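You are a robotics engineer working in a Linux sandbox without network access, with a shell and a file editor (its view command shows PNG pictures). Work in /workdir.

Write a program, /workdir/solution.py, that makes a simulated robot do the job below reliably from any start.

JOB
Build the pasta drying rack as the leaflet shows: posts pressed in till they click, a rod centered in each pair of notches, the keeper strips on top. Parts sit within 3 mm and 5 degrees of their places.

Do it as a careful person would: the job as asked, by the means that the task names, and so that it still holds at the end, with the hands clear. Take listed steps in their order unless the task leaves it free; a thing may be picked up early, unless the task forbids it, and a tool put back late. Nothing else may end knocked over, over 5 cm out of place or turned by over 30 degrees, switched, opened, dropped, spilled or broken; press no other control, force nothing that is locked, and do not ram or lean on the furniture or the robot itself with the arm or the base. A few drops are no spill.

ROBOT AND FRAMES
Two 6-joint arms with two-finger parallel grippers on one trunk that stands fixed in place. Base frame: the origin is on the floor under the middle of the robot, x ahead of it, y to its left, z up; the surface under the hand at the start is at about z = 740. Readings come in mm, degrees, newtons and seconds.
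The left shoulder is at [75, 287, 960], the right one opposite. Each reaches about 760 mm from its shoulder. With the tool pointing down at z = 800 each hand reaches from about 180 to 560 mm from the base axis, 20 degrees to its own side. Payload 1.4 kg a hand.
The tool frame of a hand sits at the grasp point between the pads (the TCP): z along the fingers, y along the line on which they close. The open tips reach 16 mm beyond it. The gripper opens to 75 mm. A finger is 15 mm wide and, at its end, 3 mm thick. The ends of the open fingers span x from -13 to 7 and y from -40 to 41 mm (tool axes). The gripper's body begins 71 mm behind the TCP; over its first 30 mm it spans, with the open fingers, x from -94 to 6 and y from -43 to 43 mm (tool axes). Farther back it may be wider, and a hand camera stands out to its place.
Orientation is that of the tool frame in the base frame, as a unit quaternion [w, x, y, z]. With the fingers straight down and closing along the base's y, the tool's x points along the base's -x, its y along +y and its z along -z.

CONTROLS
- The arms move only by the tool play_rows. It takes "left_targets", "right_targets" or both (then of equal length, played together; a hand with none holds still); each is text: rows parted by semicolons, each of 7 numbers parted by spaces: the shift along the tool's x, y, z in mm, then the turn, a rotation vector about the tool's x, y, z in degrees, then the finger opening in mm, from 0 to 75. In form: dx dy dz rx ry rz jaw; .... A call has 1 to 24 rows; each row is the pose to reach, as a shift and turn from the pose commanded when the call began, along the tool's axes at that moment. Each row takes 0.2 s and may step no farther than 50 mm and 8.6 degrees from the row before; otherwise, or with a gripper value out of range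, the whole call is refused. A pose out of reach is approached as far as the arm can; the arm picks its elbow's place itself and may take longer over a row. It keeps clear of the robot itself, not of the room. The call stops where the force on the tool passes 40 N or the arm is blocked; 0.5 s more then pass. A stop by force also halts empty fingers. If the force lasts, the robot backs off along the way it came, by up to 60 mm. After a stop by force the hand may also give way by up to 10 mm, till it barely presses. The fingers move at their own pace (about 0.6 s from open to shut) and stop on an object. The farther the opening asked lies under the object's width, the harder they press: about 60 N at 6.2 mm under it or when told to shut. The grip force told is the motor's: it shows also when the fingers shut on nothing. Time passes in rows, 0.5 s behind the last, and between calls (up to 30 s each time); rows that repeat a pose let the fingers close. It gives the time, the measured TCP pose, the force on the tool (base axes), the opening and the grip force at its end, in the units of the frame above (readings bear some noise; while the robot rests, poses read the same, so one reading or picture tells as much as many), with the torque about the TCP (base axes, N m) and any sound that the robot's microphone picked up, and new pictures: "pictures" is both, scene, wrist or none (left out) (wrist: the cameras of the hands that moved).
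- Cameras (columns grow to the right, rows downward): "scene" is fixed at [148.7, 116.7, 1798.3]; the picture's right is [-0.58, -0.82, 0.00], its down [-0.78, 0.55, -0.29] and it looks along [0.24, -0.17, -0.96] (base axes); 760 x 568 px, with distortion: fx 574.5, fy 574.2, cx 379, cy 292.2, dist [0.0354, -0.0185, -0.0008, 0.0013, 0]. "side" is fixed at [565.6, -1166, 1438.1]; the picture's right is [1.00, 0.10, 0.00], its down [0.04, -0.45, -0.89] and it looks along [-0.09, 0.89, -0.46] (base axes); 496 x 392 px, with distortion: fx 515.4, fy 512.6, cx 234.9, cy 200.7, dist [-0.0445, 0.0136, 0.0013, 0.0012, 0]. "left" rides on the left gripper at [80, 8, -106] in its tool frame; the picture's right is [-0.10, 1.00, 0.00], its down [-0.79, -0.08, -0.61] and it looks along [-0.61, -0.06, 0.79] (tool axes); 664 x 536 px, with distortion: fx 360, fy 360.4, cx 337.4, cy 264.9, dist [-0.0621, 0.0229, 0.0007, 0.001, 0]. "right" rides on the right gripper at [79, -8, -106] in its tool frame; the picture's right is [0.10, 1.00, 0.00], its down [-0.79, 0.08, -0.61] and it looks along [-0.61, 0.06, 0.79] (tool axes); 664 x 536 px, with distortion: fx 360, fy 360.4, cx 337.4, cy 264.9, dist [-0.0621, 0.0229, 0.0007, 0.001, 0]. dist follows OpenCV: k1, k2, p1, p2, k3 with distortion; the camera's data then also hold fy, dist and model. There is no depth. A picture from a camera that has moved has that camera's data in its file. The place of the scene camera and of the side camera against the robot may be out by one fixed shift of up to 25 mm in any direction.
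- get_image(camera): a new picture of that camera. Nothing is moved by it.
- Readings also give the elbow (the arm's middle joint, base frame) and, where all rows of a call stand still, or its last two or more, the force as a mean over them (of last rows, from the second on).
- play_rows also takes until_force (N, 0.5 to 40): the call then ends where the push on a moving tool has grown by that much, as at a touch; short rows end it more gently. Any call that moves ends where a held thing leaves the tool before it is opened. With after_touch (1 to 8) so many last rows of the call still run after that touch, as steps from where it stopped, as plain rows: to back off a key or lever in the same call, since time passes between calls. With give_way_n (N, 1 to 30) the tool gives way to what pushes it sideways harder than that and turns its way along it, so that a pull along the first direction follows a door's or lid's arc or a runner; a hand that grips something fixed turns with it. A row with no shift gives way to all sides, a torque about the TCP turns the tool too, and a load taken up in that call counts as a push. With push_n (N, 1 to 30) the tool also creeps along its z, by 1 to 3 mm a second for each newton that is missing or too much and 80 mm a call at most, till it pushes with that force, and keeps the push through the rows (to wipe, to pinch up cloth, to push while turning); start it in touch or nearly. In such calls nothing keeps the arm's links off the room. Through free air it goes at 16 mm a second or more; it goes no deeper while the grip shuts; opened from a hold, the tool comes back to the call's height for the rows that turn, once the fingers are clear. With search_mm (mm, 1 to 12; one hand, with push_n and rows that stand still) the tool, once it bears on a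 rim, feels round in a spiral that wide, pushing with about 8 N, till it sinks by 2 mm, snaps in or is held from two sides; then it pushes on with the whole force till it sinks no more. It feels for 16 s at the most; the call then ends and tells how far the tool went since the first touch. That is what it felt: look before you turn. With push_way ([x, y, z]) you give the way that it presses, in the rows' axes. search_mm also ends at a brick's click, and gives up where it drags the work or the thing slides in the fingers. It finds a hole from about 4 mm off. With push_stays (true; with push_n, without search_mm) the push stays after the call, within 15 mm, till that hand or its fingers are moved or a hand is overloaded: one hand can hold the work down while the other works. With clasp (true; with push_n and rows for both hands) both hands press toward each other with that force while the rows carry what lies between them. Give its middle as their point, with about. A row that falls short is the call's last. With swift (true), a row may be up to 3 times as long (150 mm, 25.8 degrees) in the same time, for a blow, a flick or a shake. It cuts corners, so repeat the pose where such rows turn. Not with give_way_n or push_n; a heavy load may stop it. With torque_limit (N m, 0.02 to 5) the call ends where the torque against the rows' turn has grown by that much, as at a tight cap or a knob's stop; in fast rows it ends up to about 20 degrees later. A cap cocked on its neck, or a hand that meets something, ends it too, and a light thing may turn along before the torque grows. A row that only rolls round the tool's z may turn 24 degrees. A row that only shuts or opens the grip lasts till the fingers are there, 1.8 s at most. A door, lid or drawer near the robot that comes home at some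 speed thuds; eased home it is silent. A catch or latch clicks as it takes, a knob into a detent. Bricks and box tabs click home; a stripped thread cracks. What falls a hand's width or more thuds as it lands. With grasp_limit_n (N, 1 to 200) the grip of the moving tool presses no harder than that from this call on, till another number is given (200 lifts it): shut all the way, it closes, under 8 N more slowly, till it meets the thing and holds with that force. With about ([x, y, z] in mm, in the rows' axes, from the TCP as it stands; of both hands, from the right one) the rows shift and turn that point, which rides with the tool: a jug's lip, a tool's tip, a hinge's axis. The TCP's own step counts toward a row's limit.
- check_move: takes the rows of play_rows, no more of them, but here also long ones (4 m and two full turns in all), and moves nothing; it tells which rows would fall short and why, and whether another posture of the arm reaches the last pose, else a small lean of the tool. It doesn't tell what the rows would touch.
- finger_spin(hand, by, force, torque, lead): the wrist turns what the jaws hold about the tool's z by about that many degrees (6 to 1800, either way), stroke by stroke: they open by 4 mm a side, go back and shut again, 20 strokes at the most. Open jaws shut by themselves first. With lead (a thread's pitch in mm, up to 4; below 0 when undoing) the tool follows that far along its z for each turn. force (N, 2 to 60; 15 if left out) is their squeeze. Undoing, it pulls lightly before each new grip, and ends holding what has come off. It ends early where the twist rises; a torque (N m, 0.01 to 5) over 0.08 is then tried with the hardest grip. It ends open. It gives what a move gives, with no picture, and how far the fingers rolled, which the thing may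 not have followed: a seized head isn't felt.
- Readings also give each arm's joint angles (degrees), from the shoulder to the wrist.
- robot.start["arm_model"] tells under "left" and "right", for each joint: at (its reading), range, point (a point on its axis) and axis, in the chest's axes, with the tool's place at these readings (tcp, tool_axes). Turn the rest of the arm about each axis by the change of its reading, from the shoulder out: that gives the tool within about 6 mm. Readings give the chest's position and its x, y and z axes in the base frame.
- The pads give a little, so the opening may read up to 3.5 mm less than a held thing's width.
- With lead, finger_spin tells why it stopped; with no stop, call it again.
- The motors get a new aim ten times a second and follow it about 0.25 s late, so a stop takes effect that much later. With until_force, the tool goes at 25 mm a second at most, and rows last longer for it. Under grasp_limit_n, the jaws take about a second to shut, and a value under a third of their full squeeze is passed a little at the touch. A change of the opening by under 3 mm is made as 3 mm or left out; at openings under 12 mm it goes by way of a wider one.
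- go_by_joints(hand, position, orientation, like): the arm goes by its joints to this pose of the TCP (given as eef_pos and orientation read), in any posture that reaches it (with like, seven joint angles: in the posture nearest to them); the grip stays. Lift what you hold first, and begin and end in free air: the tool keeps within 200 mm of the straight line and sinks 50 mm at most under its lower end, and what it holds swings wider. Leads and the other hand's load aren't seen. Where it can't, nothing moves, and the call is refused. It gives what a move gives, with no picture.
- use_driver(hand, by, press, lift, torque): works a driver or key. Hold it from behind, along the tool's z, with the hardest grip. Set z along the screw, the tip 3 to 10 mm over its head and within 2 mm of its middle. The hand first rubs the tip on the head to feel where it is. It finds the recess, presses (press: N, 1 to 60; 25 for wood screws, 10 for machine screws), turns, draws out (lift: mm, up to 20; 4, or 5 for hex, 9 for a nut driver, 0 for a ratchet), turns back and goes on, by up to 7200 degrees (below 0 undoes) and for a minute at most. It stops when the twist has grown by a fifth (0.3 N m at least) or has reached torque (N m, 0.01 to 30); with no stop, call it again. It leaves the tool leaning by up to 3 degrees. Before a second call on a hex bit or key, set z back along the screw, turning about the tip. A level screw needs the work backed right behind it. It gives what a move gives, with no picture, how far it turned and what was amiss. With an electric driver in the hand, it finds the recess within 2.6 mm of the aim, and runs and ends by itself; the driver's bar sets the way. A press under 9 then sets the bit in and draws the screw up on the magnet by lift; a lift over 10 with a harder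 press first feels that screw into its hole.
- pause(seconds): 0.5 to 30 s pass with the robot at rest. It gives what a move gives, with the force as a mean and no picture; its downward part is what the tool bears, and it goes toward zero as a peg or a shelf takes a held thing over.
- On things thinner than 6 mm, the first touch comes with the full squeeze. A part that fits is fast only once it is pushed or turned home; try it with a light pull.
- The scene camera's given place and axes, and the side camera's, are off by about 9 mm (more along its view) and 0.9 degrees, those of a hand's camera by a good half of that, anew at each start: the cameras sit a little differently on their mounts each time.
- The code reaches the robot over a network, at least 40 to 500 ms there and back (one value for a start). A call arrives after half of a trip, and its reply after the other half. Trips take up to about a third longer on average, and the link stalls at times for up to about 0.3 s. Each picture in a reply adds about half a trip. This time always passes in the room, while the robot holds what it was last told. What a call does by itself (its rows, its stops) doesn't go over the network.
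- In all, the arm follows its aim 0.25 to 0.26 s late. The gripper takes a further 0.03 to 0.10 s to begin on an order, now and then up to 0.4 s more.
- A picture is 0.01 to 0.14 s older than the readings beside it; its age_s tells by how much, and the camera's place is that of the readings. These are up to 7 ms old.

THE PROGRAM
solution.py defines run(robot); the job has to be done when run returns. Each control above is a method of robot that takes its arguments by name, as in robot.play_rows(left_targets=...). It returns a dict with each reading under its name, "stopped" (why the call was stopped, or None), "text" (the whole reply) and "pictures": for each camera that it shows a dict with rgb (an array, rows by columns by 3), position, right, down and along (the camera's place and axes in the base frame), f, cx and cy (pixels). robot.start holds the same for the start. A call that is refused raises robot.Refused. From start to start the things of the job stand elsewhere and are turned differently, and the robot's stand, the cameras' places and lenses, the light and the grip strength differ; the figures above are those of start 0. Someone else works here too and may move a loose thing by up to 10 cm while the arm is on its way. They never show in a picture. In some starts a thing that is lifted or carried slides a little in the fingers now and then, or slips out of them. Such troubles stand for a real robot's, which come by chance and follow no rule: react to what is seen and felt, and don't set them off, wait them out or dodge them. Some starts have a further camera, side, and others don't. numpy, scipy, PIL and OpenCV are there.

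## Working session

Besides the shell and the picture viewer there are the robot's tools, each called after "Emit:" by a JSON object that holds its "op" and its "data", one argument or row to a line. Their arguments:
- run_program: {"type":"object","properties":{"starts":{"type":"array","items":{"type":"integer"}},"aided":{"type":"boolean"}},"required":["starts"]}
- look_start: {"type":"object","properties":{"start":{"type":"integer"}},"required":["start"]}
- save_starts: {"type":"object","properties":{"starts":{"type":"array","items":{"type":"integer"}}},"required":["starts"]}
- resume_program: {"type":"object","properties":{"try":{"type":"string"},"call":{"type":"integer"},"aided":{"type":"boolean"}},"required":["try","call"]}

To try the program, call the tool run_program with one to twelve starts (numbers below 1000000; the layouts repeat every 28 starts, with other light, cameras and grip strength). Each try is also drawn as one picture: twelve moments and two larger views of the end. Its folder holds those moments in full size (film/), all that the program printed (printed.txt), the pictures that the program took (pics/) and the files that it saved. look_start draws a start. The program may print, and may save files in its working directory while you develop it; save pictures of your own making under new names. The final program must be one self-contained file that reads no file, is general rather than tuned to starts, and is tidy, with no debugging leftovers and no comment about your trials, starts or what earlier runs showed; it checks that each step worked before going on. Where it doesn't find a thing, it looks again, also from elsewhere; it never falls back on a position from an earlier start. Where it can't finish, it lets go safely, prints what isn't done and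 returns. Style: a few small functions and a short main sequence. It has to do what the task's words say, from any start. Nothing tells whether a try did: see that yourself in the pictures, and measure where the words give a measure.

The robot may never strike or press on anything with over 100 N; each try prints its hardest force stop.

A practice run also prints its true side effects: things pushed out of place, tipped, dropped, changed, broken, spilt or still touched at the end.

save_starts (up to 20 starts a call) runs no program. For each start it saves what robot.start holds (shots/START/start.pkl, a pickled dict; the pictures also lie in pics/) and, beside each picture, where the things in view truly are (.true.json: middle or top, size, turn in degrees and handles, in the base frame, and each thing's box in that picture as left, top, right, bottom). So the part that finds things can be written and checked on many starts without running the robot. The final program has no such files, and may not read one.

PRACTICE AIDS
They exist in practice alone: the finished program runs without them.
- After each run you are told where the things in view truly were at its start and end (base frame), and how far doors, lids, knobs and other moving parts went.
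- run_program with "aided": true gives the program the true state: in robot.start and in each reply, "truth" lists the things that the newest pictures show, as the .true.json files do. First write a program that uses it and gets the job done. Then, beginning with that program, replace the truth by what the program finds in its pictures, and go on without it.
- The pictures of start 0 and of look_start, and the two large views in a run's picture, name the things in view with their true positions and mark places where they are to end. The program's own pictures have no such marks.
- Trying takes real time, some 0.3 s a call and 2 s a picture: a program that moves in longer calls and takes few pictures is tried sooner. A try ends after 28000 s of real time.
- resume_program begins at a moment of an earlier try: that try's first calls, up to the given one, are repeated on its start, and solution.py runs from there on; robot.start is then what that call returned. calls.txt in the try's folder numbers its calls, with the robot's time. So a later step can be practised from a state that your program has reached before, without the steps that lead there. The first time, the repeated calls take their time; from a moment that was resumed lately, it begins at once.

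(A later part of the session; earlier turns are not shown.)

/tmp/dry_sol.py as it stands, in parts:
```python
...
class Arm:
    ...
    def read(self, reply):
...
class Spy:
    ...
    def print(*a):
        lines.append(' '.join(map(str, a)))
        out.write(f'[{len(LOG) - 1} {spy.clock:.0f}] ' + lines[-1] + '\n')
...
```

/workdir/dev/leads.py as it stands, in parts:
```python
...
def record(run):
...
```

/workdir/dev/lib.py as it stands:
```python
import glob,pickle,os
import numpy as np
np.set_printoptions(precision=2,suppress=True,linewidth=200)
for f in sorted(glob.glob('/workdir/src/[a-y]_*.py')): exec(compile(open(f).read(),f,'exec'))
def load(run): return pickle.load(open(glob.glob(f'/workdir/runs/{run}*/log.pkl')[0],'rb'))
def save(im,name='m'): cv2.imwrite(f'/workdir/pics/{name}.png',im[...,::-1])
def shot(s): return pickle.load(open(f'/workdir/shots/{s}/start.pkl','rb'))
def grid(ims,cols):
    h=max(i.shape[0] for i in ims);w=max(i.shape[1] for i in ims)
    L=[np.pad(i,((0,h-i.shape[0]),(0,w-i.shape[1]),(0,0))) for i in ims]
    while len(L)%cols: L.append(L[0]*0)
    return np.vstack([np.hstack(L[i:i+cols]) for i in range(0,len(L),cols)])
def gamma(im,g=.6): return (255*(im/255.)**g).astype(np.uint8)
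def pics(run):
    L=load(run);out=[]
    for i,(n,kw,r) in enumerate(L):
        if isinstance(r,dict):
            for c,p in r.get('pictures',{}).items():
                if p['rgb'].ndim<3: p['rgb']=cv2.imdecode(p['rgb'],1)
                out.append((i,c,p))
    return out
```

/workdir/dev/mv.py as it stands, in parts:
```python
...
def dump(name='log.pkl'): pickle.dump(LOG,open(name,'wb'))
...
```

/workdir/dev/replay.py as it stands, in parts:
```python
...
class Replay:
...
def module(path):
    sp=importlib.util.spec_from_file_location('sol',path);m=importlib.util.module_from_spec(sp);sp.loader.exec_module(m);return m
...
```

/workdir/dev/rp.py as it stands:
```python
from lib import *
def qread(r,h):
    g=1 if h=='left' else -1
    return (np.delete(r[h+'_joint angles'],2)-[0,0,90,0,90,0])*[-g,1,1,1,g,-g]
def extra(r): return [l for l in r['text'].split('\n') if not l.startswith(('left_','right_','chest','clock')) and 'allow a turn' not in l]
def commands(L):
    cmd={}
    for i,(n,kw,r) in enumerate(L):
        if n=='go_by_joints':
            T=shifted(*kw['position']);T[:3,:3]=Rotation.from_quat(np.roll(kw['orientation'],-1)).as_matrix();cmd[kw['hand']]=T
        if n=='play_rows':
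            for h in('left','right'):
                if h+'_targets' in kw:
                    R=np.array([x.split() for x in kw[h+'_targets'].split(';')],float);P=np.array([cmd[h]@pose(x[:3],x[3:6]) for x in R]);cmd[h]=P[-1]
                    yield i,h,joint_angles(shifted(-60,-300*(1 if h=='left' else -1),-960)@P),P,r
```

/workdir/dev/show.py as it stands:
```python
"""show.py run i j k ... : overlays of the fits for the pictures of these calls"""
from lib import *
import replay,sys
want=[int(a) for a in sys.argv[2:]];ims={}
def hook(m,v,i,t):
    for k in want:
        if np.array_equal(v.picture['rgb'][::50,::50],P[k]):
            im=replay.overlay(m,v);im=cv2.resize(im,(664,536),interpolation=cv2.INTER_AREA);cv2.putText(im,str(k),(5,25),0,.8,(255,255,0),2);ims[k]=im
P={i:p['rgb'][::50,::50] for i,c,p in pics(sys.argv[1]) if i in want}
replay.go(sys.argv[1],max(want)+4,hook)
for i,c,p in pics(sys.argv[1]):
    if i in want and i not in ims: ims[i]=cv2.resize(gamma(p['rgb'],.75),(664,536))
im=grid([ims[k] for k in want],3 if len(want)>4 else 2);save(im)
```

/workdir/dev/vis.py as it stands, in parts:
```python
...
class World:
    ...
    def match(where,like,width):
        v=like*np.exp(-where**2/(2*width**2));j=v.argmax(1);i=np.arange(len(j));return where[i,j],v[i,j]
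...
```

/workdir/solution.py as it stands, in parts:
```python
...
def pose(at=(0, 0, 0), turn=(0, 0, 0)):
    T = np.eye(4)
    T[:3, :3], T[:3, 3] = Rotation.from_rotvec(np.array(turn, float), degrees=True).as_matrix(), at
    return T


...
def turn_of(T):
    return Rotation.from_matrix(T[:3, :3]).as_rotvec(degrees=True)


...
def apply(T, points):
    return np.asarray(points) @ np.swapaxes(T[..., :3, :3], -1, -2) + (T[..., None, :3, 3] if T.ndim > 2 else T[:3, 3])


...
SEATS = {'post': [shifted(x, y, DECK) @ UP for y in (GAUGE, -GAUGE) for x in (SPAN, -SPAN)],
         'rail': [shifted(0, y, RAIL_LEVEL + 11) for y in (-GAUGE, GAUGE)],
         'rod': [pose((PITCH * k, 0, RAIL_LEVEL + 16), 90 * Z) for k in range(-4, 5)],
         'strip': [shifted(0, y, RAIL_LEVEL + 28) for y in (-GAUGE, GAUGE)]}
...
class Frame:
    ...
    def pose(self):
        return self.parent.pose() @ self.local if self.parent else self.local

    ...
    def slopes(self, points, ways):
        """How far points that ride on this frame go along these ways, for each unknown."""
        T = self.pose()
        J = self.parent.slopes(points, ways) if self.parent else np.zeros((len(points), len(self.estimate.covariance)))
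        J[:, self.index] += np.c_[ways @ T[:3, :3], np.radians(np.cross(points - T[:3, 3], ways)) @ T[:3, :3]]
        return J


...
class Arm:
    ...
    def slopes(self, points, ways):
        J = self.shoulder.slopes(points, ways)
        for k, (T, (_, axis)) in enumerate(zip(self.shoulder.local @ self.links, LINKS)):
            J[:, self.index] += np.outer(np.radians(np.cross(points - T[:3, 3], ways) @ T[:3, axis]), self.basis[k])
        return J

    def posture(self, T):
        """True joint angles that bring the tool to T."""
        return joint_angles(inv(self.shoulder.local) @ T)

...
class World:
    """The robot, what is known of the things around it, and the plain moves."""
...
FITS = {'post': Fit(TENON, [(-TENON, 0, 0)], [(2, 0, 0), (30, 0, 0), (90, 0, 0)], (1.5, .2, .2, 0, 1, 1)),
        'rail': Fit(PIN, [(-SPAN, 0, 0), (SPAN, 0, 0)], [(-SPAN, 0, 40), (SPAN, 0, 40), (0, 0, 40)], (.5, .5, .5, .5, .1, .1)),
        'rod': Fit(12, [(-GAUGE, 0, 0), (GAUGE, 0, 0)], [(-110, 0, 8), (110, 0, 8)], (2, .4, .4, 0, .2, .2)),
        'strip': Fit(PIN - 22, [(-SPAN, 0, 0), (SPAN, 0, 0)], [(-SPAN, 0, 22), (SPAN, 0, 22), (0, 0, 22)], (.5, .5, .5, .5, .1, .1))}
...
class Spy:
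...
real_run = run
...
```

```bash
cd /workdir/runs; awk '/^\[108 256\] fill/,/^\[150 /' 019_start41/dev.txt | cut -c1-140 | head -60; echo; awk '/^\[683 1615\] fill/,/^\[740 /' 019_start40/dev.txt | cut -c1-140 | head -60
```

```text
[108 256] fill post [-160.   62.] right 1.1 [175.   0.   0.] [-0.87  0.   -0.5 ] t 256.0
[108 256]   watch left 16 4.5
[114 274]   refit 0 post [150. 207.] [ 89. 182.]
[114 274]   refit 1 post [150. 207.] [121. 182.]
[117 281]   grasp miss [0.32 0.24 1.74 0.09 0.18 0.26]
[118 282]   shut [0.49 0.15 2.13 0.11 0.14 0.27] 20.7
[121 284]   refit 0 post [108. 195.] [ 93. 168.]
[121 284]   in hand [173.1    0.41  -0.99] [-0.86 -0.   -0.5 ] 20.7
[125 289]   refit 0 post [220. 277.] [189. 253.]
[125 289]   in hand [173.86   0.2    1.26] [-0.86 -0.   -0.51] 20.7
[128 294]   over [ 0.29 19.82] [-0.07  0.    0.  ]
[129 296]   down 7 [ 8.15 15.42] [0.6 0.6 6.9]
[130 298]   down 34 [ 5.94 32.39] [-0.5  0.1 -3. ]
[133 298]   refit 0 post [215. 280.] [190. 258.]
[133 298]   in hand [173.65   0.12   1.58] [-0.83 -0.   -0.55] 20.7
[142 310]   over [ 2.77 21.78] [ 0.19 -0.35  0.26]
[143 312]   down 7 [10.3  16.24] [ 0.3 -0.8  6.2]
[144 314]   down 34 [ 8.22 31.39] [-1.2  0.2 -2.8]
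[144 314]   watch left 521 11.1
[148 317]   refit 0 post [217. 270.] [190. 251.]
[148 317]   in hand [173.7    0.11   1.76] [-0.81 -0.   -0.59] 20.7
[155 327]   over [ 1.17 19.98] [ 0.02 -0.14  0.35]
[156 329]   down 7 [15.69 16.41] [1.1 0.  6.2]
[157 331]   down 34 [14.55 33.92] [-0.5  0.3 -3.5]
[160 331]   refit 0 post [204. 258.] [176. 240.]
[160 331]   in hand [173.51   0.13   1.77] [-0.76 -0.   -0.65] 20.7
[163 336]   over [ 1.27 19.62] [-0.04  0.36  0.49]
[164 338]   down 7 [10.18 16.27] [0.4 1.  5.5]
[165 339]   down 34 [ 9.44 32.88] [ 1.   0.  -2.5]
[168 339]   refit 0 post [215. 258.] [175. 239.]
[168 339]   in hand [173.87   0.17   2.04] [-0.72 -0.   -0.7 ] 20.7
[171 344]   over [ 0.99 18.98] [0.05 0.11 0.17]
[172 346]   down 7 [ 8.41 15.92] [-0.1 -0.1  6.2]
[173 348]   down 34 [ 6.58 31.71] [ 0.6  1.1 -3.4]
[173 348]   watch left 458 11.7
[177 352]   refit 0 post [224. 332.] [182. 310.]
[177 352]   in hand [173.08   0.12   2.15] [-0.68 -0.   -0.73] 20.7
[180 358]   over [ 0.46 18.61] [0.11 0.28 0.41]
[181 360]   down 7 [ 8.64 16.54] [-0.2 -0.4  5.2]
[182 361]   down 34 [ 7.41 32.84] [ 0.8  0.1 -2.6]
[185 361]   refit 0 post [225. 331.] [180. 313.]
[185 361]   in hand [172.89   0.08   2.08] [-0.64 -0.   -0.77] 20.7
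[188 366]   over [ 1.04 21.22] [ 0.03 -0.15  0.14]
[189 368]   down 7 [ 9.76 16.5 ] [-0.9 -0.7  4.9]
[190 370]   down 34 [ 8.76 32.5 ] [ 1.   0.3 -3.1]
[193 370]   refit 0 post [224. 335.] [174. 315.]
[193 370]   in hand [172.88   0.06   2.26] [-0.61 -0.   -0.79] 20.7
[202 382]   over [ 0.41 19.28] [-0.04  0.07  0.11]
[203 384]   down 7 [ 8.72 16.54] [-1.5 -0.8  5. ]
[204 386]   down 34 [ 7.49 32.18] [-0.1  1.1 -3.2]
[204 386]   watch left 544 11.2
[208 389]   refit 0 post [202. 285.] [153. 261.]
[208 389]   in hand [172.93   0.04   2.28] [-0.58 -0.   -0.82] 20.7
[215 399]   over [ 0.14 20.82] [-0.17 -0.11 -0.11]
[216 401]   down 7 [ 9.61 16.6 ] [-1.2 -0.7  4.9]
[217 402]   down 34 [10.4  33.89] [-0.8  0.1 -3. ]
[220 402]   refit 0 post [203. 276.] [155. 252.]
[220 402]   in hand [171.44   0.12   2.03] [-0.55 -0.   -0.84] 20.7
[223 408]   over [ 0.45 19.03] [-0.05  0.19 -0.07]
[224 410]   down 7 [11.82 18.1 ] [-2.3 -2.   4.9]

[683 1615] fill post [-160.  -62.] right 2.4 [129.51   0.     9.68] [-0.42  0.   -0.91] t 1614.8
[683 1615]   watch left 183 3.9
[689 1634]   refit 0 post [187. 159.] [183. 142.]
[693 1642]   grasp miss [ 0.77  0.98  0.18 -0.18  0.04  0.1 ]
[694 1643]   shut [ 0.96  0.93  0.5  -0.19  0.11  0.1 ] 20.7
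[697 1645]   refit 0 post [118. 159.] [112. 140.]
[697 1645]   in hand [130.25   0.03   8.28] [-0.42 -0.   -0.91] 20.7
[702 1655]   refit 0 post [253. 667.] [237. 628.]
[702 1655]   in hand [130.31   0.05   8.37] [-0.42 -0.   -0.91] 20.4
[711 1669]   over [ 2.66 21.55] [ 0.17 -0.13  0.48]
[712 1671]   down 7 [10.2  16.04] [-1.4 -1.2  5.2]
[713 1673]   down 34 [15.27 32.59] [ 0.7 -0.8 -4.1]
[716 1673]   refit 0 post [255. 666.] [229. 623.]
[716 1673]   in hand [130.07   0.01   8.45] [-0.4   0.   -0.91] 20.4
[725 1686]   over [ 2.22 18.96] [ 0.11 -0.09 -0.07]
[726 1688]   down 7 [11.64 15.91] [-2.7  0.3  4.8]
[727 1690]   down 34 [17.4  32.75] [ 0.1 -0.2 -3.8]
[727 1690]   watch left 188 4.3
[731 1695]   refit 0 post [271. 630.] [256. 583.]
[731 1695]   in hand [129.96  -0.     8.76] [-0.38  0.   -0.92] 20.4
[740 1709]   over [ 2.76 21.22] [ 0.1  -0.16 -0.21]
```

```bash
cd /workdir/dev; export PYTHONPATH=$PYTHONPATH:/workdir/dev OMP_NUM_THREADS=1 OPENBLAS_NUM_THREADS=1; timeout 500 python show.py 019_start41 123 124 125 146
```

```text
(no output)
```

View /workdir/pics/m.png

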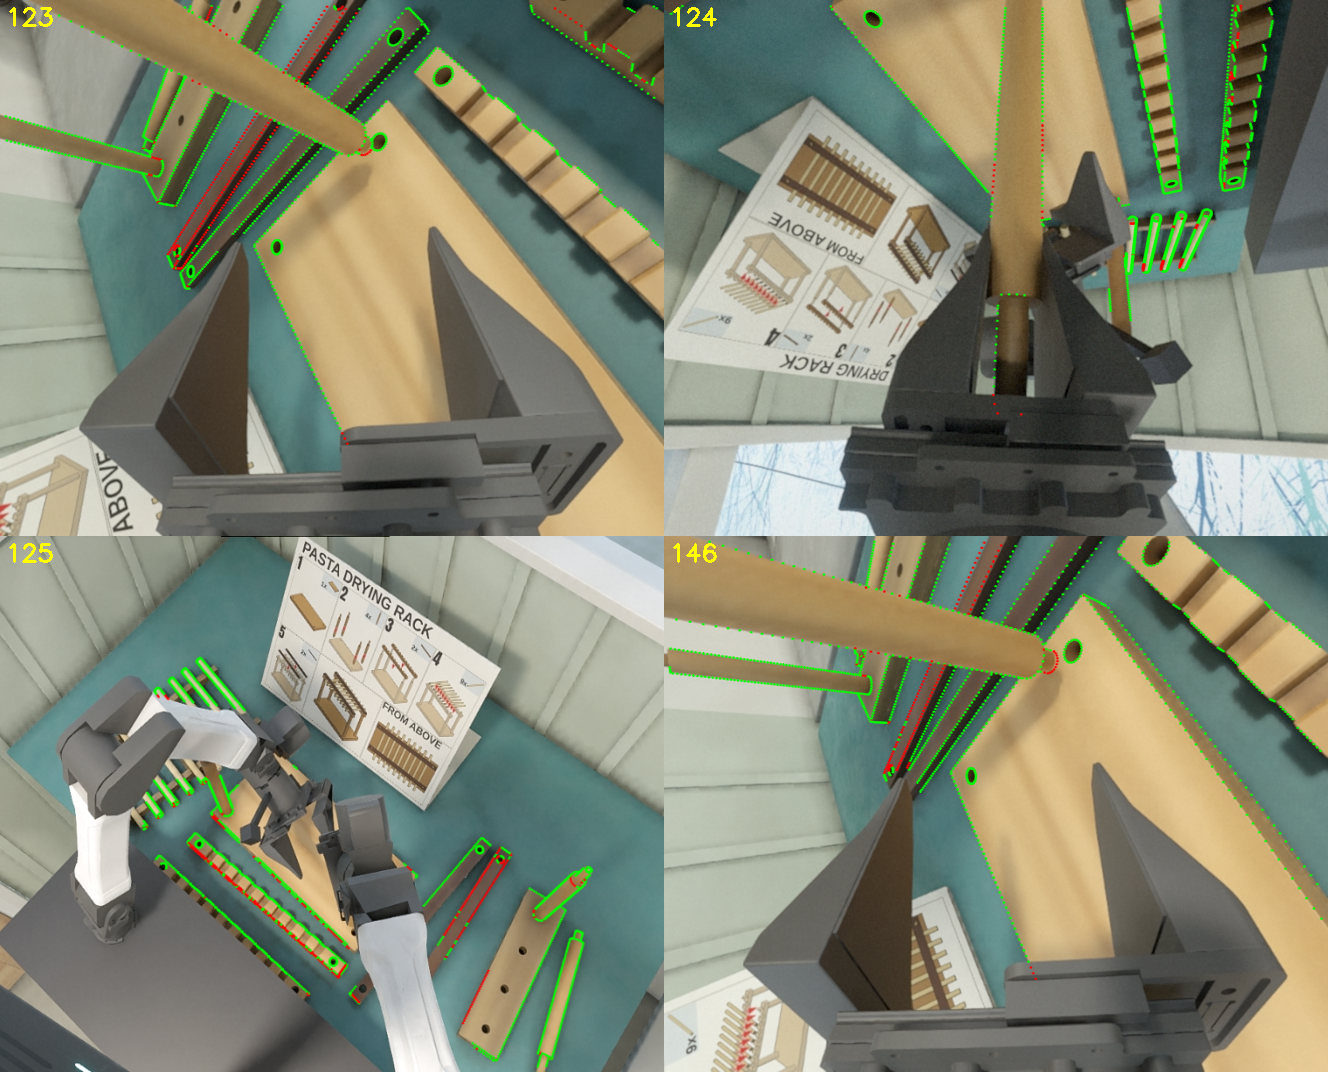

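```bash
cd /workdir/dev; export PYTHONPATH=$PYTHONPATH:/workdir/dev OMP_NUM_THREADS=1 OPENBLAS_NUM_THREADS=1; cat errs.py; python - <<'E'
from lib import *
L=load('019_start41')
for i in (123,125,146):
    for t in L[i][2]['truth']:
        if 'post' in t['name'] or 'base' in t['name']: print(i,{k:v for k,v in t.items() if k not in('box',)})
for i in range(126,131):
    r=L[i][2];print(i,L[i][0],r['right_eef_pos'],r['right_joint angles'],r['right_contact_force'],L[i][1]['right_targets'][-120:])
E
```

```text
"""errs.py run stop : how the arms' error estimates evolve"""
import replay,sys,numpy as np
last={}
def hook(m,v,i,t):
    for a in v.world.arms.values():
        e=a.errors[:6];n=a.name
        if n not in last: last[n]=(e*0+9,a.camera.local.copy())
        if abs(e-last[n][0]).max()>.35:
            sd=np.sqrt(np.diag(a.estimate.covariance)[a.index[:6]])
            print(i,n,'cam',[k for k,c in v.world.cameras.items() if c is v.camera][0],e,'sd',sd[1:4],'sag',a.errors[7:10],'sh',m.offset(a.root,a.shoulder.local),'mount',m.offset(last[n][1],a.camera.local),t[0].sum(0).round(),t[1],'|u|',np.linalg.norm(v.last[2]).round(1));last[n]=(e.copy(),last[n][1])
replay.go(sys.argv[1],int(sys.argv[2]),hook)
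123 {'name': 'pasta rack base', 'centre': [376.0, 157.0, 753.0], 'size': [360.0, 170.0, 27.0], 'yaw': -93.0, 'tilt': 0, 'foot_top_z': [740.0, 767.0]}
123 {'name': 'rack post', 'centre': [323.0, 320.0, 876.0], 'size': [22.0, 22.0, 248.0], 'yaw': 23.0, 'tilt': 0, 'foot_top_z': [752.0, 1000.0]}
123 {'name': 'rack post', 'centre': [312.0, 11.0, 914.0], 'size': [22.0, 22.0, 248.0], 'yaw': -32.0, 'tilt': 1, 'foot_top_z': [790.0, 1038.0]}
125 {'name': 'pasta rack base', 'centre': [376.0, 157.0, 753.0], 'size': [360.0, 170.0, 27.0], 'yaw': -93.0, 'tilt': 0, 'foot_top_z': [740.0, 767.0]}
125 {'name': 'rack post', 'centre': [323.0, 320.0, 876.0], 'size': [22.0, 22.0, 248.0], 'yaw': 23.0, 'tilt': 0, 'foot_top_z': [752.0, 1000.0]}
125 {'name': 'rack post', 'centre': [312.0, 11.0, 914.0], 'size': [22.0, 22.0, 248.0], 'yaw': -32.0, 'tilt': 1, 'foot_top_z': [790.0, 1038.0]}
146 {'name': 'pasta rack base', 'centre': [376.0, 157.0, 753.0], 'size': [360.0, 170.0, 27.0], 'yaw': -93.0, 'tilt': 0, 'foot_top_z': [740.0, 767.0]}
146 {'name': 'rack post', 'centre': [323.0, 320.0, 876.0], 'size': [22.0, 22.0, 248.0], 'yaw': 23.0, 'tilt': 0, 'foot_top_z': [752.0, 1000.0]}
146 {'name': 'rack post', 'centre': [315.0, 7.0, 906.0], 'size': [22.0, 22.0, 248.0], 'yaw': -33.0, 'tilt': 1, 'foot_top_z': [782.0, 1030.0]}
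126 play_rows [311.2, 16.1, 980.7] [51.1, 7.4, 0.0, 100.3, 38.3, 87.3, -6.5] [3.0, 4.3, 0.1] 3.095 1.109 -0.751 0.487 0.000;9.616 -7.887 -1.613 1.377 -0.770 0.593 0.000;9.616 -7.887 -1.613 1.377 -0.770 0.593 0.000
127 play_rows [312.1, 15.9, 977.4] [50.9, 7.3, 0.0, 101.2, 37.2, 87.2, -6.5] [2.6, 4.4, 1.1]  3.179 -0.420 -0.120 0.435 0.000;2.690 1.099 4.188 -0.377 -0.221 0.477 0.000;2.690 1.099 4.188 -0.377 -0.221 0.477 0.000
128 play_rows [310.7, 16.7, 971.1] [51.2, 7.4, 0.0, 102.6, 35.7, 87.2, -6.4] [1.6, 1.1, 1.9] .823 -0.343 1.003 -0.385 0.000;6.686 3.665 10.180 -0.340 0.975 -0.386 0.000;6.686 3.665 10.180 -0.340 0.975 -0.386 0.000
129 play_rows [313.5, 19.6, 967.4] [51.1, 7.3, 0.0, 104.2, 33.0, 87.1, -6.4] [0.6, 0.6, 6.9] 3.799 -0.100 0.758 0.135 0.000;10.146 0.463 14.470 -0.100 0.758 0.135 0.000;10.146 0.463 14.470 -0.100 0.758 0.135 0.000
130 play_rows [312.2, 18.4, 984.4] [51.1, 6.8, 0.0, 100.8, 37.1, 87.1, -6.4] [-0.5, 0.1, -3.0] 69 -2.800 -0.155 0.000;-26.673 -1.482 -33.742 0.270 -2.801 -0.156 0.000;-26.673 -1.482 -33.742 0.270 -2.801 -0.156 0.000
```

```bash
cd /workdir/dev; export PYTHONPATH=$PYTHONPATH:/workdir/dev OMP_NUM_THREADS=1 OPENBLAS_NUM_THREADS=1; cat > tip.py <<'E'
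"""tip.py RUN c0 c1 seatx seaty : held post against its seat, estimated and true"""
from lib import *
import replay,sys
run,c0,c1=sys.argv[1],int(sys.argv[2]),int(sys.argv[3]);seat=np.array([float(sys.argv[4]),float(sys.argv[5])])
r=replay.Replay(run,c1);m=replay.module(r.dir+'/solution.py');m.print=lambda *a,**k:None
def c2(w,part,cams,*a,c=m.confirm):
    ok=c(w,part,cams,*a)
    if r.i>=c0 and part.kind=='post':
        B=w.base.pose();S=min((B@s for s in m.SEATS['post']),key=lambda S:norm(S[:2,3]-part.pose()[:2,3]))
        mid,tip=apply(part.pose(),[(108,0,0),(-16,0,0)])-S[:3,3]
        T=[t for k in range(r.i-2,r.i+1) for t in r.L[k][2].get('truth',[]) if 'post' in t['name']];t=min(T,key=lambda t:norm(t['centre'][:2]-seat))
        J=part.slopes(np.tile(tip+S[:3,3],(3,1)),np.eye(3))-w.base.slopes(np.tile(S[:3,3],(3,1)),np.eye(3))
        print(r.i,'est mid',mid,'true mid',t['centre']-np.r_[seat,766.7],'tilt',t['tilt'],'est tip',tip,'sd',np.sqrt(np.diag(J@w.estimate.covariance@J.T)),'base',B[:3,3],turn_of(B),part.pose()[:3,0])
    return ok
m.confirm=c2
try: m.real_run(m.Spy(r))
except replay.End: pass
E
python tip.py 019_start41 120 262 306 0; awk '/^\[225 411\] fill post/,/^\[276 /' ../runs/019_start41/dev.txt | cut -c1-140 | head -60
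```

```text
121 est mid [ -39.32 -245.65  153.23] true mid [  88.  -251.   152.3] tilt 0 est tip [ -38.39 -244.39   29.24] sd [1.49 0.36 0.46] base [360.48 152.46 740.21] [ 0.02 -0.1  86.28] [-0.01 -0.01  1.  ]
125 est mid [  5.94  10.01 147.98] true mid [  6.   11.  147.3] tilt 1 est tip [ 4.95 10.52 23.99] sd [0.19 0.31 0.3 ] base [360.41 152.1  740.24] [ 0.02 -0.1  86.29] [ 0.01 -0.    1.  ]
133 est mid [  7.97   4.28 140.68] true mid [  8.    5.  140.3] tilt 2 est tip [ 5.61  0.71 16.76] sd [0.18 0.32 0.28] base [360.65 152.25 740.25] [ 0.01 -0.1  86.24] [0.02 0.03 1.  ]
148 est mid [  9.16   5.99 139.72] true mid [  9.    7.  139.3] tilt 1 est tip [ 8.14  3.46 15.75] sd [0.16 0.29 0.26] base [360.53 152.18 740.27] [ 0.   -0.11 86.26] [0.01 0.02 1.  ]
160 est mid [ 10.65   8.57 142.38] true mid [ 10.    9.  142.3] tilt 2 est tip [ 8.96  4.47 18.46] sd [0.17 0.31 0.28] base [360.54 152.11 740.28] [-0.01 -0.11 86.25] [0.01 0.03 1.  ]
168 est mid [  8.19   5.86 140.68] true mid [  8.    6.  140.3] tilt 2 est tip [ 6.45  1.13 16.78] sd [0.18 0.34 0.49] base [360.53 152.24 740.29] [-0.01 -0.12 86.26] [0.01 0.04 1.  ]
177 est mid [  9.85   4.67 141.42] true mid [  9.    5.  140.3] tilt 2 est tip [ 8.59  1.59 17.46] sd [0.24 0.27 0.3 ] base [360.65 152.23 740.31] [-0.01 -0.12 86.23] [0.01 0.02 1.  ]
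185 est mid [  8.82   3.48 141.15] true mid [  8.    4.  140.3] tilt 2 est tip [ 7.7   0.24 17.2 ] sd [0.25 0.28 0.29] base [360.69 152.34 740.33] [-0.01 -0.12 86.23] [0.01 0.03 1.  ]
193 est mid [ 11.07   6.21 140.88] true mid [ 10.    7.  140.3] tilt 1 est tip [11.04  4.82 16.89] sd [0.26 0.29 0.29] base [360.87 152.54 740.35] [-0.01 -0.13 86.19] [0.   0.01 1.  ]
208 est mid [  9.12   5.27 141.24] true mid [  8.    6.  140.3] tilt 1 est tip [ 8.63  3.48 17.25] sd [0.21 0.31 0.31] base [360.96 152.31 740.37] [-0.02 -0.13 86.16] [0.   0.01 1.  ]
220 est mid [ 12.11   9.29 143.69] true mid [ 12.   10.  141.3] tilt 0 est tip [12.1   9.12 19.69] sd [0.22 0.31 0.43] base [361.08 152.4  740.38] [-0.02 -0.13 86.14] [0. 0. 1.]
229 est mid [ -0.91  -3.63 149.04] true mid [ -1.   -3.  144.3] tilt 3 est tip [-1.97 -8.2  25.13] sd [0.21 0.38 0.44] base [361.26 152.5  740.39] [-0.02 -0.13 86.13] [0.01 0.04 1.  ]
237 est mid [  0.5    2.32 140.76] true mid [  0.    2.  137.3] tilt 2 est tip [ 0.3  -1.6  16.82] sd [0.22 0.41 0.74] base [361.43 152.52 740.41] [-0.02 -0.13 86.13] [0.   0.03 1.  ]
252 est mid [ -0.11   2.69 136.34] true mid [ -1.    3.  136.3] tilt 2 est tip [ 1.04 -0.85 12.4 ] sd [0.25 0.21 0.39] base [361.22 152.52 740.42] [-0.02 -0.13 86.12] [-0.01  0.03  1.  ]
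260 est mid [ -0.38   0.17 110.19] true mid [ -1.    0.  109.3] tilt 0 est tip [  0.08   0.39 -13.81] sd [0.24 0.2  0.24] base [361.25 152.56 740.42] [-0.02 -0.14 86.11] [-0. -0.  1.]
[225 411] fill post [-160.   62.] right 0.2 [171.44   0.12   2.03] [-0.55 -0.   -0.84] t 411.1
[225 411]   watch left 0 2.2
[229 415]   refit 0 post [196. 305.] [ 61. 272.]
[229 415]   refit 1 post [190. 308.] [150. 277.]
[229 415]   in hand [168.93   0.31   2.27] [-0.51 -0.01 -0.86] 20.7
[232 421]   over [ 0.98 20.46] [-0.12 -0.14  0.  ]
[233 423]   down 7 [12.51 20.13] [ 0.5 -1.2  6.5]
[234 424]   down 34 [10.97 32.99] [ 0.5  0.8 -3.2]
[237 424]   refit 0 post [199. 308.] [161. 279.]
[237 424]   in hand [169.49   0.36   2.09] [-0.45 -0.01 -0.89] 20.7
[246 437]   over [ 0.65 21.14] [ 0.46 -0.15  0.14]
[247 438]   down 7 [12.83 19.69] [-1.4 -0.7  5.6]
[248 440]   down 34 [12.35 31.41] [ 0.2  0.6 -3.3]
[248 440]   watch left 535 8.7
[252 446]   refit 0 post [191. 301.] [169. 274.]
[252 446]   in hand [173.07   0.42   1.85] [-0.38 -0.   -0.92] 20.7
[255 451]   over [ 0.59 19.35] [-0.06  0.13 -0.17]
[256 453]   down 7 [0.7  6.71] [ 0.  -0.2  1.3]
[257 454]   down -1.5 [0.86 1.54] [-0.5 -0.1  4.4]
[260 454]   refit 0 post [189. 306.] [161. 282.]
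[260 454]   in hand [172.41   0.35   2.14] [-0.38 -0.   -0.92] 20.7
[265 459]   refit 0 post [254. 324.] [232. 293.]
[265 459]   sits post 0.13 2.34 True
[265 459]   watch right 149 16.4
[272 480]   refit 0 post [168. 248.] [161. 228.]
[275 486]   grasp miss [-0.43  0.08  0.34  0.21  0.14  0.16]
[276 487]   shut [0.21 0.06 1.23 0.22 0.16 0.15] 20.7
```

```bash
cd /workdir/dev; cat att.py; python att.py 017; python att.py 019; python att.py 015
```

```text
import sys,glob
for d in sorted(glob.glob('/workdir/runs/%s*'%sys.argv[1])):
    o=[];tr=[]
    try: L=open(d+'/dev.txt').read().split('\n')
    except: continue
    for l in L:
        s=l.split('] ',1)[-1]
        if s.startswith('fill ') or s.startswith('aside '): o.append([s.split()[1][:2] if s[0]=='f' else '~'+s.split()[1][:2],0])
        elif s.startswith('  over') and o: o[-1][1]+=1
        elif ':' in s: tr.append(l)
    last=None;t=''
    for k,n in o: t+=(' '+k+':' if k!=last else ',')+str(n);last=k
    print(d.split('/')[-1],t,'|',len(tr),L[-2].split(']')[0] if len(L)>1 else '')
    if len(sys.argv)>2:
        for l in tr[:int(sys.argv[2])]: print('     ',l)
017_start29  po:2,1 ~ra:0,0 po:1,2 ra:1,1 ro:1,2,1,2,2,1,1,1,1 st:7,1,1 | 1 [889 1443
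017_start30  po:2,1 ~ra:0,0 po:1,2 ra:1,1 ro:1,2,1,1,1,1,1,1,1 st:1,1 | 0 [766 1251
017_start38  po:1,1 ~ra:0,0 po:1,2 ra:1,1 ro:1,1,1,1,2,2,1,1,2 st:1,1 | 0 [777 1500
017_start41  po:1,1,1,1 ra:1 ~ra:0,0,0,0,0,0 | 7 [336 683
017_start42  po:1,1 ~ra:0,0 po:3,2 ra:1,1 ro:1,1,1,1,2,1,1,2,1 st:1,1 | 0 [791 1298
017_start43  po:2,1 ~ra:0,0 po:1,2 ra:1,0 | 7 [608 1394
017_start45  po:1,1,1,1 ra:1 ~ra:0,0,0,0,0 ra:1 ro:2,1,1,1,1,1,5,1,2 st:1,1 | 4 [772 1631
017_start46  po:1,1 ~ra:0,0 ~st:0 po:1,4 ra:1,1 ro:1,1,1,1,1,1,1,1,1 st:1,1 | 0 [807 1262
017_start47  po:1,1 ~ra:0,0 po:1,1 ra:1,1 ro:1,3,2,2,1,1,1,1,1 st:1,1 | 0 [787 1316
017_start50  po:1,1 ~ra:0,0 po:5,1 ra:1,1 ro:1,1,1,1,1,3,2,1,1 st:1,1 | 0 [812 1616
017_start52  po:2,1 ~ra:0,0 po:3,1 ra:1,1 ro:1,1,1,1,1,1,1,1,1 st:1,1 | 0 [759 1208
017_start53  po:1,1 ~ra:0,0 po:2,1 ra:1,1 ro:2,1,1,1,1,2,3,1,1 st:1,1 | 0 [795 1276
019_start40  po:0,0,1,1 ~ra:0,0,0,0,0,0,0 po:0 ~po:0 po:1,10,10 ~po:0 po:10,10 ~po:0 po:10 ~po:0 po:10 ~po:0 | 15 [1633 3023
019_start41  po:0,1,0 ~po:0 po:10,3,1,2 ra:0,0 | 16 [456 844
019_start45  po:0,1,1,0,2,2 ra:1 ~ra:0,0 | 9 [368 967
019_start55  po:0,0,10,10 | 7 [336 794
015_start38  | 7 [8 1
015_start39  po:1,4 ~ra:0,0 po:3,1 ra:1,1 ro:1,1,1,1,1,1,1,1,1,1 st:1,1 | 0 [817 1349
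015_start41  | 7 [8 1
015_start42  po:10,10,10,10,10 ~po:10 | 9 [940 1658
015_start44  po:1,1 ~ra:0,0 po:1,1 ra:1,1 ro:1,1,1,1,1,1,1,1,1 st:1,1 | 0 [731 1264
015_start45  | 1 
015_start46  po:10,10,10,4,1 ~ra:0,0 ~st:0 po:1,1 ra:1,1 ro:1,1,1,1,1,1,1,1,1 st:1,1 | 3 [1098 1542
015_start47  po:1,1 ~ra:0,0 po:1,1 ra:1,1 ro:1,1,1,1,1,1,1,1,1,1,1,2 | 2 [770 1265
015_start49  po:1,1 ~ra:0,0 po:1,1 ra:1,1 ro:1,1,1,1,1,1,1,1,0,1 st:1,1 | 1 [749 1250
015_start50  | 1 
015_start52  po:3,1 ~ra:0,0 po:10,10,10,1 ra:1,1 ro:1,1,1,1,1,1,1,1,1,1,1 st:1,1 | 2 [1103 1583
015_start53  po:1,10,4 ~ra:0,0 po:5,0,0,0,0,0,0 | 8 [476 892
```

```bash
cd /workdir/dev; export PYTHONPATH=$PYTHONPATH:/workdir/dev OMP_NUM_THREADS=1 OPENBLAS_NUM_THREADS=1; cat > aims.py <<'E'
"""aims.py RUN c0 c1 : target and reached joints of each glide"""
from lib import *
import replay,sys
run,c0,c1=sys.argv[1],int(sys.argv[2]),int(sys.argv[3])
r=replay.Replay(run,c1);m=replay.module(r.dir+'/solution.py');m.print=lambda *a,**k:None
def g2(w,arm,goal,*a,g=m.World.glide):
    b=arm.joints;t=arm.posture(goal);bias=arm.bias;g(w,arm,goal,*a)
    if r.i>=c0:
        tip=(apply(arm.held.pose(),m.FITS[arm.held.kind].ends)-apply(goal@arm.held.local,m.FITS[arm.held.kind].ends))[0] if arm.held else ''
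        print(r.i,'move',t-b,'miss',t-arm.joints,'bias',bias,'tip',tip,'q',arm.joints.round())
m.World.glide=g2
try: m.real_run(m.Spy(r))
except replay.End: pass
E
python aims.py 019_start41 125 146 | cut -c1-230; timeout 500 python aims.py 019_start40 702 728 | cut -c1-230
```

```text
126 move [-0.56 -0.88  3.07 -2.35 -0.55 -0.09] miss [-0.18 -0.28 -0.   -0.06  0.    0.01] bias [0. 0. 0. 0. 0. 0.] tip [-1.72 -0.27 -1.89] q [51.  8. 10. 42.  4. -5.]
127 move [-0.17 -0.17  1.25 -1.41 -0.    0.02] miss [-0.01 -0.11  0.33 -0.31  0.06  0.02] bias [-0.09 -0.14 -0.   -0.03  0.    0.  ] tip [ 0.22 -0.29  0.77] q [51.  8. 11. 41.  3. -5.]
128 move [ 0.    0.01  1.34 -1.44  0.    0.  ] miss [ 0.03  0.01 -0.05  0.04 -0.04 -0.06] bias [-0.05 -0.12  0.16 -0.17  0.    0.  ] tip [-0.14  0.03 -0.18] q [51.  8. 13. 39.  3. -5.]
129 move [ 0.02  0.38  2.5  -2.88 -0.01  0.02] miss [-0.    0.44  0.97 -0.14 -0.06  0.03] bias [-0.02 -0.06  0.06 -0.06  0.    0.  ] tip [4.93 6.58 8.42] q [51.  8. 14. 37.  4. -5.]
130 move [-0.04 -0.41 -3.77  4.19  0.02 -0.03] miss [-0.04  0.13 -0.44  0.1   0.   -0.03] bias [-0.02 -0.06  0.06 -0.06  0.    0.  ] tip [-1.69 -1.49 -1.61] q [51.  8. 11. 41.  4. -5.]
134 move [ 0.   -2.26  3.62 -3.38 -0.    0.  ] miss [ 0.   -0.26  0.43 -0.29 -0.03  0.  ] bias [-0.02 -0.06  0.06 -0.06  0.    0.  ] tip [0.15 0.4  0.42] q [51.  6. 14. 38.  4. -5.]
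135 move [ 0.   -0.12  1.65 -1.65 -0.    0.  ] miss [ 0.01 -0.    0.06 -0.05  0.01 -0.  ] bias [-0.01 -0.16  0.24 -0.18  0.    0.  ] tip [0.16 0.03 0.29] q [51.  6. 15. 36.  4. -5.]
136 move [ 0.    0.14  1.06 -1.18  0.    0.  ] miss [-0.01  0.14 -0.58  0.34  0.05  0.01] bias [-0.01 -0.08  0.15 -0.11  0.    0.  ] tip [-0.83 -1.38 -2.01] q [51.  6. 17. 35.  4. -5.]
137 move [ 0.    0.   -1.57  1.48 -0.    0.  ] miss [ 0.    0.    0.22 -0.79 -0.03  0.  ] bias [-0.    0.03 -0.21  0.12  0.    0.  ] tip [-2.66 -3.03  0.02] q [51.  6. 15. 37.  4. -5.]
138 move [ 0.    0.14  1.21 -1.93 -0.    0.  ] miss [ 0.   -0.08  0.04  0.32  0.04  0.  ] bias [-0.    0.01  0.   -0.34  0.    0.  ] tip [1.64 1.62 0.22] q [51.  6. 16. 35.  4. -5.]
139 move [ 0.   -0.22 -0.96  1.45 -0.    0.  ] miss [ 0.01 -0.07 -0.28 -0.38 -0.04  0.  ] bias [-0.   -0.03  0.02 -0.01  0.    0.  ] tip [-3.44 -3.88 -2.8 ] q [51.  6. 16. 36.  4. -5.]
140 move [ 0.    0.07  0.71 -1.51  0.   -0.  ] miss [ 0.01  0.05 -0.07  0.35  0.02  0.  ] bias [-0.   -0.05 -0.13 -0.2   0.    0.  ] tip [1.53 1.55 0.51] q [51.  6. 17. 34.  4. -5.]
141 move [ 0.   -0.09 -1.06  1.48 -0.    0.  ] miss [-0.04  0.09 -0.1  -0.48  0.02 -0.  ] bias [-0.   -0.03 -0.1   0.08  0.    0.  ] tip [-2.69 -2.98 -0.86] q [51.  6. 16. 36.  4. -5.]
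142 move [ 0.    0.23  0.89 -1.62 -0.    0.  ] miss [ 0.01  0.02  0.24  0.11 -0.01  0.  ] bias [-0.   -0.01 -0.1  -0.2   0.    0.  ] tip [1.73 2.14 1.81] q [51.  6. 16. 35.  4. -5.]
143 move [ 0.03  0.52  2.83 -3.35 -0.02  0.02] miss [ 0.05  0.49  1.09 -0.39 -0.01 -0.2 ] bias [-0.    0.01  0.07 -0.05  0.    0.  ] tip [4.56 5.99 9.24] q [51.  6. 18. 32.  4. -5.]
144 move [-0.03 -0.5  -3.52  4.03  0.02 -0.03] miss [-0.05  0.18 -0.74  0.41  0.02  0.07] bias [-0.    0.01  0.07 -0.05  0.    0.  ] tip [-1.38 -1.57 -2.62] q [51.  5. 15. 35.  4. -5.]
Still running in the background as job /tmp/bash_jobs.1000/5d4d11e8ec98 (pid 10216).
```

```bash
cd /workdir/dev; cat /tmp/bash_jobs.1000/5d4d11e8ec98/stdout | tail -22 | cut -c1-230; ls
```

```text
703 move [-0.85  1.3   0.14 -1.66 -0.85 -0.55] miss [-0.59 -0.1  -0.04  0.55 -0.46 -0.54] bias [0. 0. 0. 0. 0. 0.] tip [-0.1   4.79  0.77] q [-9. 25. 31. 33. 65. 92.]
704 move [-0.6   0.82  0.34 -0.74 -0.46 -0.55] miss [-0.54  0.1  -0.79  1.39 -0.44 -0.95] bias [-0.3  -0.05 -0.02  0.27 -0.23 -0.27] tip [-1.75  4.7  -0.57] q [-9. 26. 32. 31. 65. 92.]
705 move [-0.54  0.89 -0.49  0.32 -0.44 -0.96] miss [-0.41  0.02 -0.01 -0.05 -0.15 -0.47] bias [-0.42  0.03 -0.4   0.54 -0.33 -0.54] tip [-1.75  3.05  0.48] q [-9. 27. 32. 31. 65. 92.]
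706 move [-0.4  -0.77 -0.31  1.02 -0.15 -0.46] miss [-0.4  -0.58 -0.02  0.61 -0.14 -0.35] bias [-0.41  0.02 -0.21  0.24 -0.24 -0.5 ] tip [-0.64  2.79 -2.66] q [-9. 26. 32. 31. 65. 92.]
707 move [-0.4   0.2   0.27 -0.46 -0.14 -0.36] miss [-0.34  0.21  0.13  0.2  -0.04 -0.15] bias [-0.4  -0.28 -0.11  0.43 -0.19 -0.43] tip [1.51 1.78 1.63] q [-10.  26.  32.  31.  65.  91.]
708 move [-0.33 -0.58 -0.17  1.27 -0.04 -0.15] miss [-0.31 -0.   -0.2   1.02 -0.03 -0.86] bias [-0.37 -0.04  0.01  0.31 -0.12 -0.29] tip [ 1.1   1.65 -0.49] q [-10.  26.  32.  31.  65.  92.]
709 move [-0.31  0.79  0.1  -0.05 -0.03 -0.86] miss [-0.3   0.25 -0.48  1.05 -0.04 -0.66] bias [-0.34 -0.02 -0.09  0.56 -0.06 -0.55] tip [ 0.25  1.77 -0.03] q [-10.  26.  32.  30.  65.  92.]
710 move [-0.29 -0.53 -0.78  2.12 -0.04 -0.65] miss [-0.22 -0.53 -0.44  0.62 -0.1  -0.14] bias [-0.32  0.12 -0.05  0.28 -0.03 -0.6 ] tip [-2.86  2.05 -3.87] q [-10.  26.  32.  31.  65.  91.]
711 move [-0.22  0.25 -0.15 -0.45 -0.1  -0.15] miss [-0.24  0.13  0.14  0.35 -0.13 -0.15] bias [-0.27 -0.21 -0.24  0.45 -0.01 -0.37] tip [2.3  1.34 1.55] q [-10.  27.  32.  31.  65.  91.]
712 move [-0.01  2.37  0.74 -3.08  0.   -0.02] miss [-0.69  1.25 -0.78  1.28 -1.51 -2.01] bias [-0.25 -0.04 -0.05  0.4  -0.07 -0.26] tip [0.01 8.6  9.04] q [-9. 28. 33. 26. 66. 93.]
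713 move [ 0.01 -2.89 -1.01  3.87 -0.    0.03] miss [-0.8   0.17 -0.83  1.49 -0.08 -1.48] bias [-0.25 -0.04 -0.05  0.4  -0.07 -0.26] tip [-3.14  5.32 -1.42] q [-8. 25. 33. 29. 66. 95.]
717 move [-1.8   1.19 -1.86  4.39 -0.41 -3.96] miss [-0.58  0.   -0.58  1.21 -0.4  -0.85] bias [-0.25 -0.04 -0.05  0.4  -0.07 -0.26] tip [-1.36  4.73 -0.6 ] q [-9. 26. 32. 32. 66. 92.]
718 move [-0.59  0.94 -0.22 -0.08 -0.4  -0.86] miss [-0.28 -0.21  0.4   1.03 -0.18 -0.57] bias [-0.42 -0.02 -0.32  0.6  -0.24 -0.53] tip [5.27 1.2  0.8 ] q [-10.  27.  31.  31.  66.  92.]
719 move [-0.28  0.58  0.67 -0.03 -0.18 -0.58] miss [-0.28  0.27 -0.35  0.75 -0.16 -0.47] bias [-0.35 -0.12  0.04  0.3  -0.21 -0.55] tip [0.28 2.   0.8 ] q [-10.  27.  32.  30.  66.  91.]
720 move [-0.27 -0.53 -0.63  1.82 -0.16 -0.46] miss [-0.28 -0.5  -0.61  1.14 -0.17 -0.46] bias [-0.31  0.07 -0.16  0.15 -0.18 -0.51] tip [-2.38  2.56 -3.99] q [-10.  27.  32.  31.  66.  91.]
721 move [-0.29  0.29 -0.33  0.08 -0.17 -0.47] miss [-0.29  0.29 -0.13  0.11 -0.17 -0.47] bias [-0.3  -0.22 -0.38  0.48 -0.18 -0.48] tip [-0.73  2.27  1.65] q [-10.  27.  32.  31.  66.  91.]
722 move [-0.29 -0.5  -0.4   1.17 -0.17 -0.46] miss [-0.26 -0.51 -0.17  0.46 -0.17 -0.37] bias [-0.29  0.04 -0.25  0.24 -0.17 -0.48] tip [-1.94  2.37 -2.65] q [-10.  27.  32.  31.  66.  91.]
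723 move [-0.27  0.29  0.1  -0.61 -0.17 -0.38] miss [-0.28  0.01  0.08  0.77 -0.16 -0.37] bias [-0.28 -0.23 -0.21  0.35 -0.17 -0.42] tip [2.86 1.6  0.87] q [-10.  27.  32.  30.  66.  91.]
724 move [-0.28 -0.79 -0.19  1.84 -0.16 -0.37] miss [-0.32 -0.01 -0.16  0.65 -0.17 -0.41] bias [-0.28 -0.11 -0.06  0.56 -0.17 -0.4 ] tip [ 0.39  2.23 -0.04] q [-10.  27.  32.  31.  66.  91.]
725 move [-0.32  0.78  0.11 -0.41 -0.17 -0.42] miss [-0.32 -0.08 -0.3   0.78 -0.09 -0.52] bias [-0.3  -0.06 -0.11  0.61 -0.17 -0.41] tip [-0.5   2.16 -1.04] q [-10.  28.  32.  30.  66.  91.]
726 move [-0.01  1.99  0.55 -2.52  0.   -0.02] miss [-0.71  0.85 -0.37  0.48 -1.76 -1.38] bias [-0.31 -0.07 -0.2   0.7  -0.13 -0.46] tip [-0.78  9.4   8.91] q [-9. 29. 33. 27. 68. 93.]
727 move [ 0.01 -2.96 -0.93  3.86 -0.    0.03] miss [-0.76 -0.18 -0.31  0.76 -0.21 -1.07] bias [-0.31 -0.07 -0.2   0.7  -0.13 -0.46] tip [-2.9   5.33 -1.26] q [-8. 26. 33. 30. 68. 94.]
a.py
aid.py
aims.py
arm006.pkl
att.py
ax2.py
axial.py
base.py
cal0.pkl
cal0.py
calls.py
cast.py
cast2.py
det.py
drops.py
dry.py
dry2.py
e1.py
e2.py
e3.py
e4.py
e5.py
e6.py
ed.py
errs.py
fake.py
first.py
ft.py
geo.py
keep.py
keep2.py
lastscene.py
lay.py
leads.py
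lib.py
lost.py
mk.sh
mkd.sh
mont.py
moved.py
mv.py
pl.py
recal.py
replay.py
rp.py
rwhy.py
sc.py
show.py
slides.py
t.py
t2.py
tip.py
vis.py
why.py
wrap.py
x1.py
x2.py
```

```bash
cd /workdir/dev; cat leads.py; echo ------; cat keep2.py | head -40
```

```text
"""joint-level record of every move: command path, reading before and after"""
from lib import *
def record(run):
    L=load(run);cmd={};out=[];q={}
    def rd(r,h):
        g=1 if h=='left' else -1;a=np.delete(r[h+'_joint angles'],2)-[0,0,90,0,90,0];x=a*[-g,1,1,1,g,-g]
        root=shifted(60,300*g,960);miss=r[h+'_eef_pos']-(root@link_poses(x)[6])[:3,3];J=np.radians(jacobian(x))
        return x+J.T@np.linalg.solve(J@J.T+3*np.eye(3),miss)
    for i,(n,kw,r) in enumerate(L):
        if not isinstance(r,dict) or n=='get_image': continue
        if n=='go_by_joints':
            T=shifted(*kw['position']);T[:3,:3]=Rotation.from_quat(np.roll(kw['orientation'],-1)).as_matrix();cmd[kw['hand']]=T
        for h in('left','right'):
            x=rd(r,h);g=1 if h=='left' else -1
            if n=='play_rows' and h+'_targets' in kw:
                R=np.array([s.split() for s in kw[h+'_targets'].split(';')],float)
                P=np.array([cmd[h]]+[cmd[h]@pose(a[:3],a[3:6]) for a in R]);cmd[h]=P[-1]
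                out.append(dict(i=i,h=h,C=joint_angles(shifted(-60,-300*g,-960)@P),q0=q[h],q=x,w=r[h+'_gripper_width'],jaw=R[-1,6],f=np.array(r[h+'_contact_force']),m=np.array(r[h+'_wrist_torque']),t=r['clock']))
            q[h]=x
    return out
if __name__=='__main__':
    import sys
    D={}
    for d in sorted(glob.glob('/workdir/runs/01[45]*')):
        try: D[d.split('/')[-1]]=record(d.split('/')[-1])
        except Exception as e: print(d,e)
    pickle.dump(D,open('/tmp/leads.pkl','wb'))
------
from rp import *
import re
from scipy.optimize import minimize
out=pickle.load(open('../runs/008_start8/keep.pkl','rb'))
f=FINGER_BALLS+[0,37.5,0,0];H=np.r_[HAND_BALLS,f,f*[1,-1,1,1]];cam=H[:,0]>1200
def balls(q):
    links=shifted(60,-300,960)@link_poses(q);w=LINK_BALLS[2][1]
    return np.r_[apply(links[6],H[~cam,:3]),apply(links[3],w[:,:3])],np.r_[H[~cam,3],w[:,3]],links
bad=[];good=[]
for Q,ql,t in out:
    m=re.search(r'\(row (\d+): ([^;]*)',t)
    if m and 'body' in m[2]: k=int(m[1])-1;bad.append(Q[k]);good+=list(Q[max(0,k-2):k])
    elif not m: good+=list(Q[-3:])
    else: print(m[2],Q[int(m[1])-1])
def own(q):
    c,r,links=balls(q);return [(cdist(c[2:-3],apply(links[k],b[:,:3]))-r[2:-3,None]-b[:,3]).min() for k,b in LINK_BALLS[:2]]+[(np.hypot(c[:,0]-60,np.abs(c[:,1])-300)-r+np.maximum(0,c[:,2]-980)).min()-40]
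B=np.array([balls(q)[0] for q in bad]);G=np.array([balls(q)[0] for q in good]);r=balls(bad[0])[1];oB=np.array([own(q) for q in bad]);oG=np.array([own(q) for q in good])
def sd(c,p):
    d=np.stack([c[...,0]-p[0],np.abs(c[...,1])-p[1],np.maximum(c[...,2]-p[2],p[3]-c[...,2])],-1);return (norm(np.maximum(d,0),axis=-1)+np.minimum(d.max(-1),0)-r).min(-1)
k=oB.min(1)>25
cost=lambda p:np.log1p(np.maximum(0,sd(B[k],p)-p[4])).sum()+np.log1p(np.maximum(0,p[4]-sd(G,p))).sum()
p=minimize(cost,[155,435,855,800,10],method='Nelder-Mead').x;print(p,cost(p))

s=sd(B,p);o=np.argsort(-s)[:22];np.set_printoptions(precision=0);print(np.c_[s,oB,bad][o]);print(np.sort(sd(G,p))[:12],np.sort(oG,0)[:4].T)
```

```bash
cd /workdir/dev; export PYTHONPATH=$PYTHONPATH:/workdir/dev OMP_NUM_THREADS=1 OPENBLAS_NUM_THREADS=1; cat > lead2.py <<'E'
from leads import *
import re
D={}
for d in sorted(glob.glob('/workdir/runs/01[5789]*')):
    n=d.split('/')[-1]
    try:
        R=record(n);txt=open(d+'/dev.txt').read().split('\n')
    except Exception as e: print(d,e);continue
    contact={int(l[1:].split()[0]) for l in txt if re.match(r'\[\d+ \d+\]   (down (7|-1.5|3|33|11) |press|pulling)',l)}
    D[n]=[dict(r,contact=r['i'] in contact) for r in R]
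pickle.dump(D,open('/tmp/leads.pkl','wb'));print(len(D))
E
timeout 570 python lead2.py
```

```text
/workdir/runs/018_start54 list index out of range
/workdir/runs/018_start61 list index out of range
38
```

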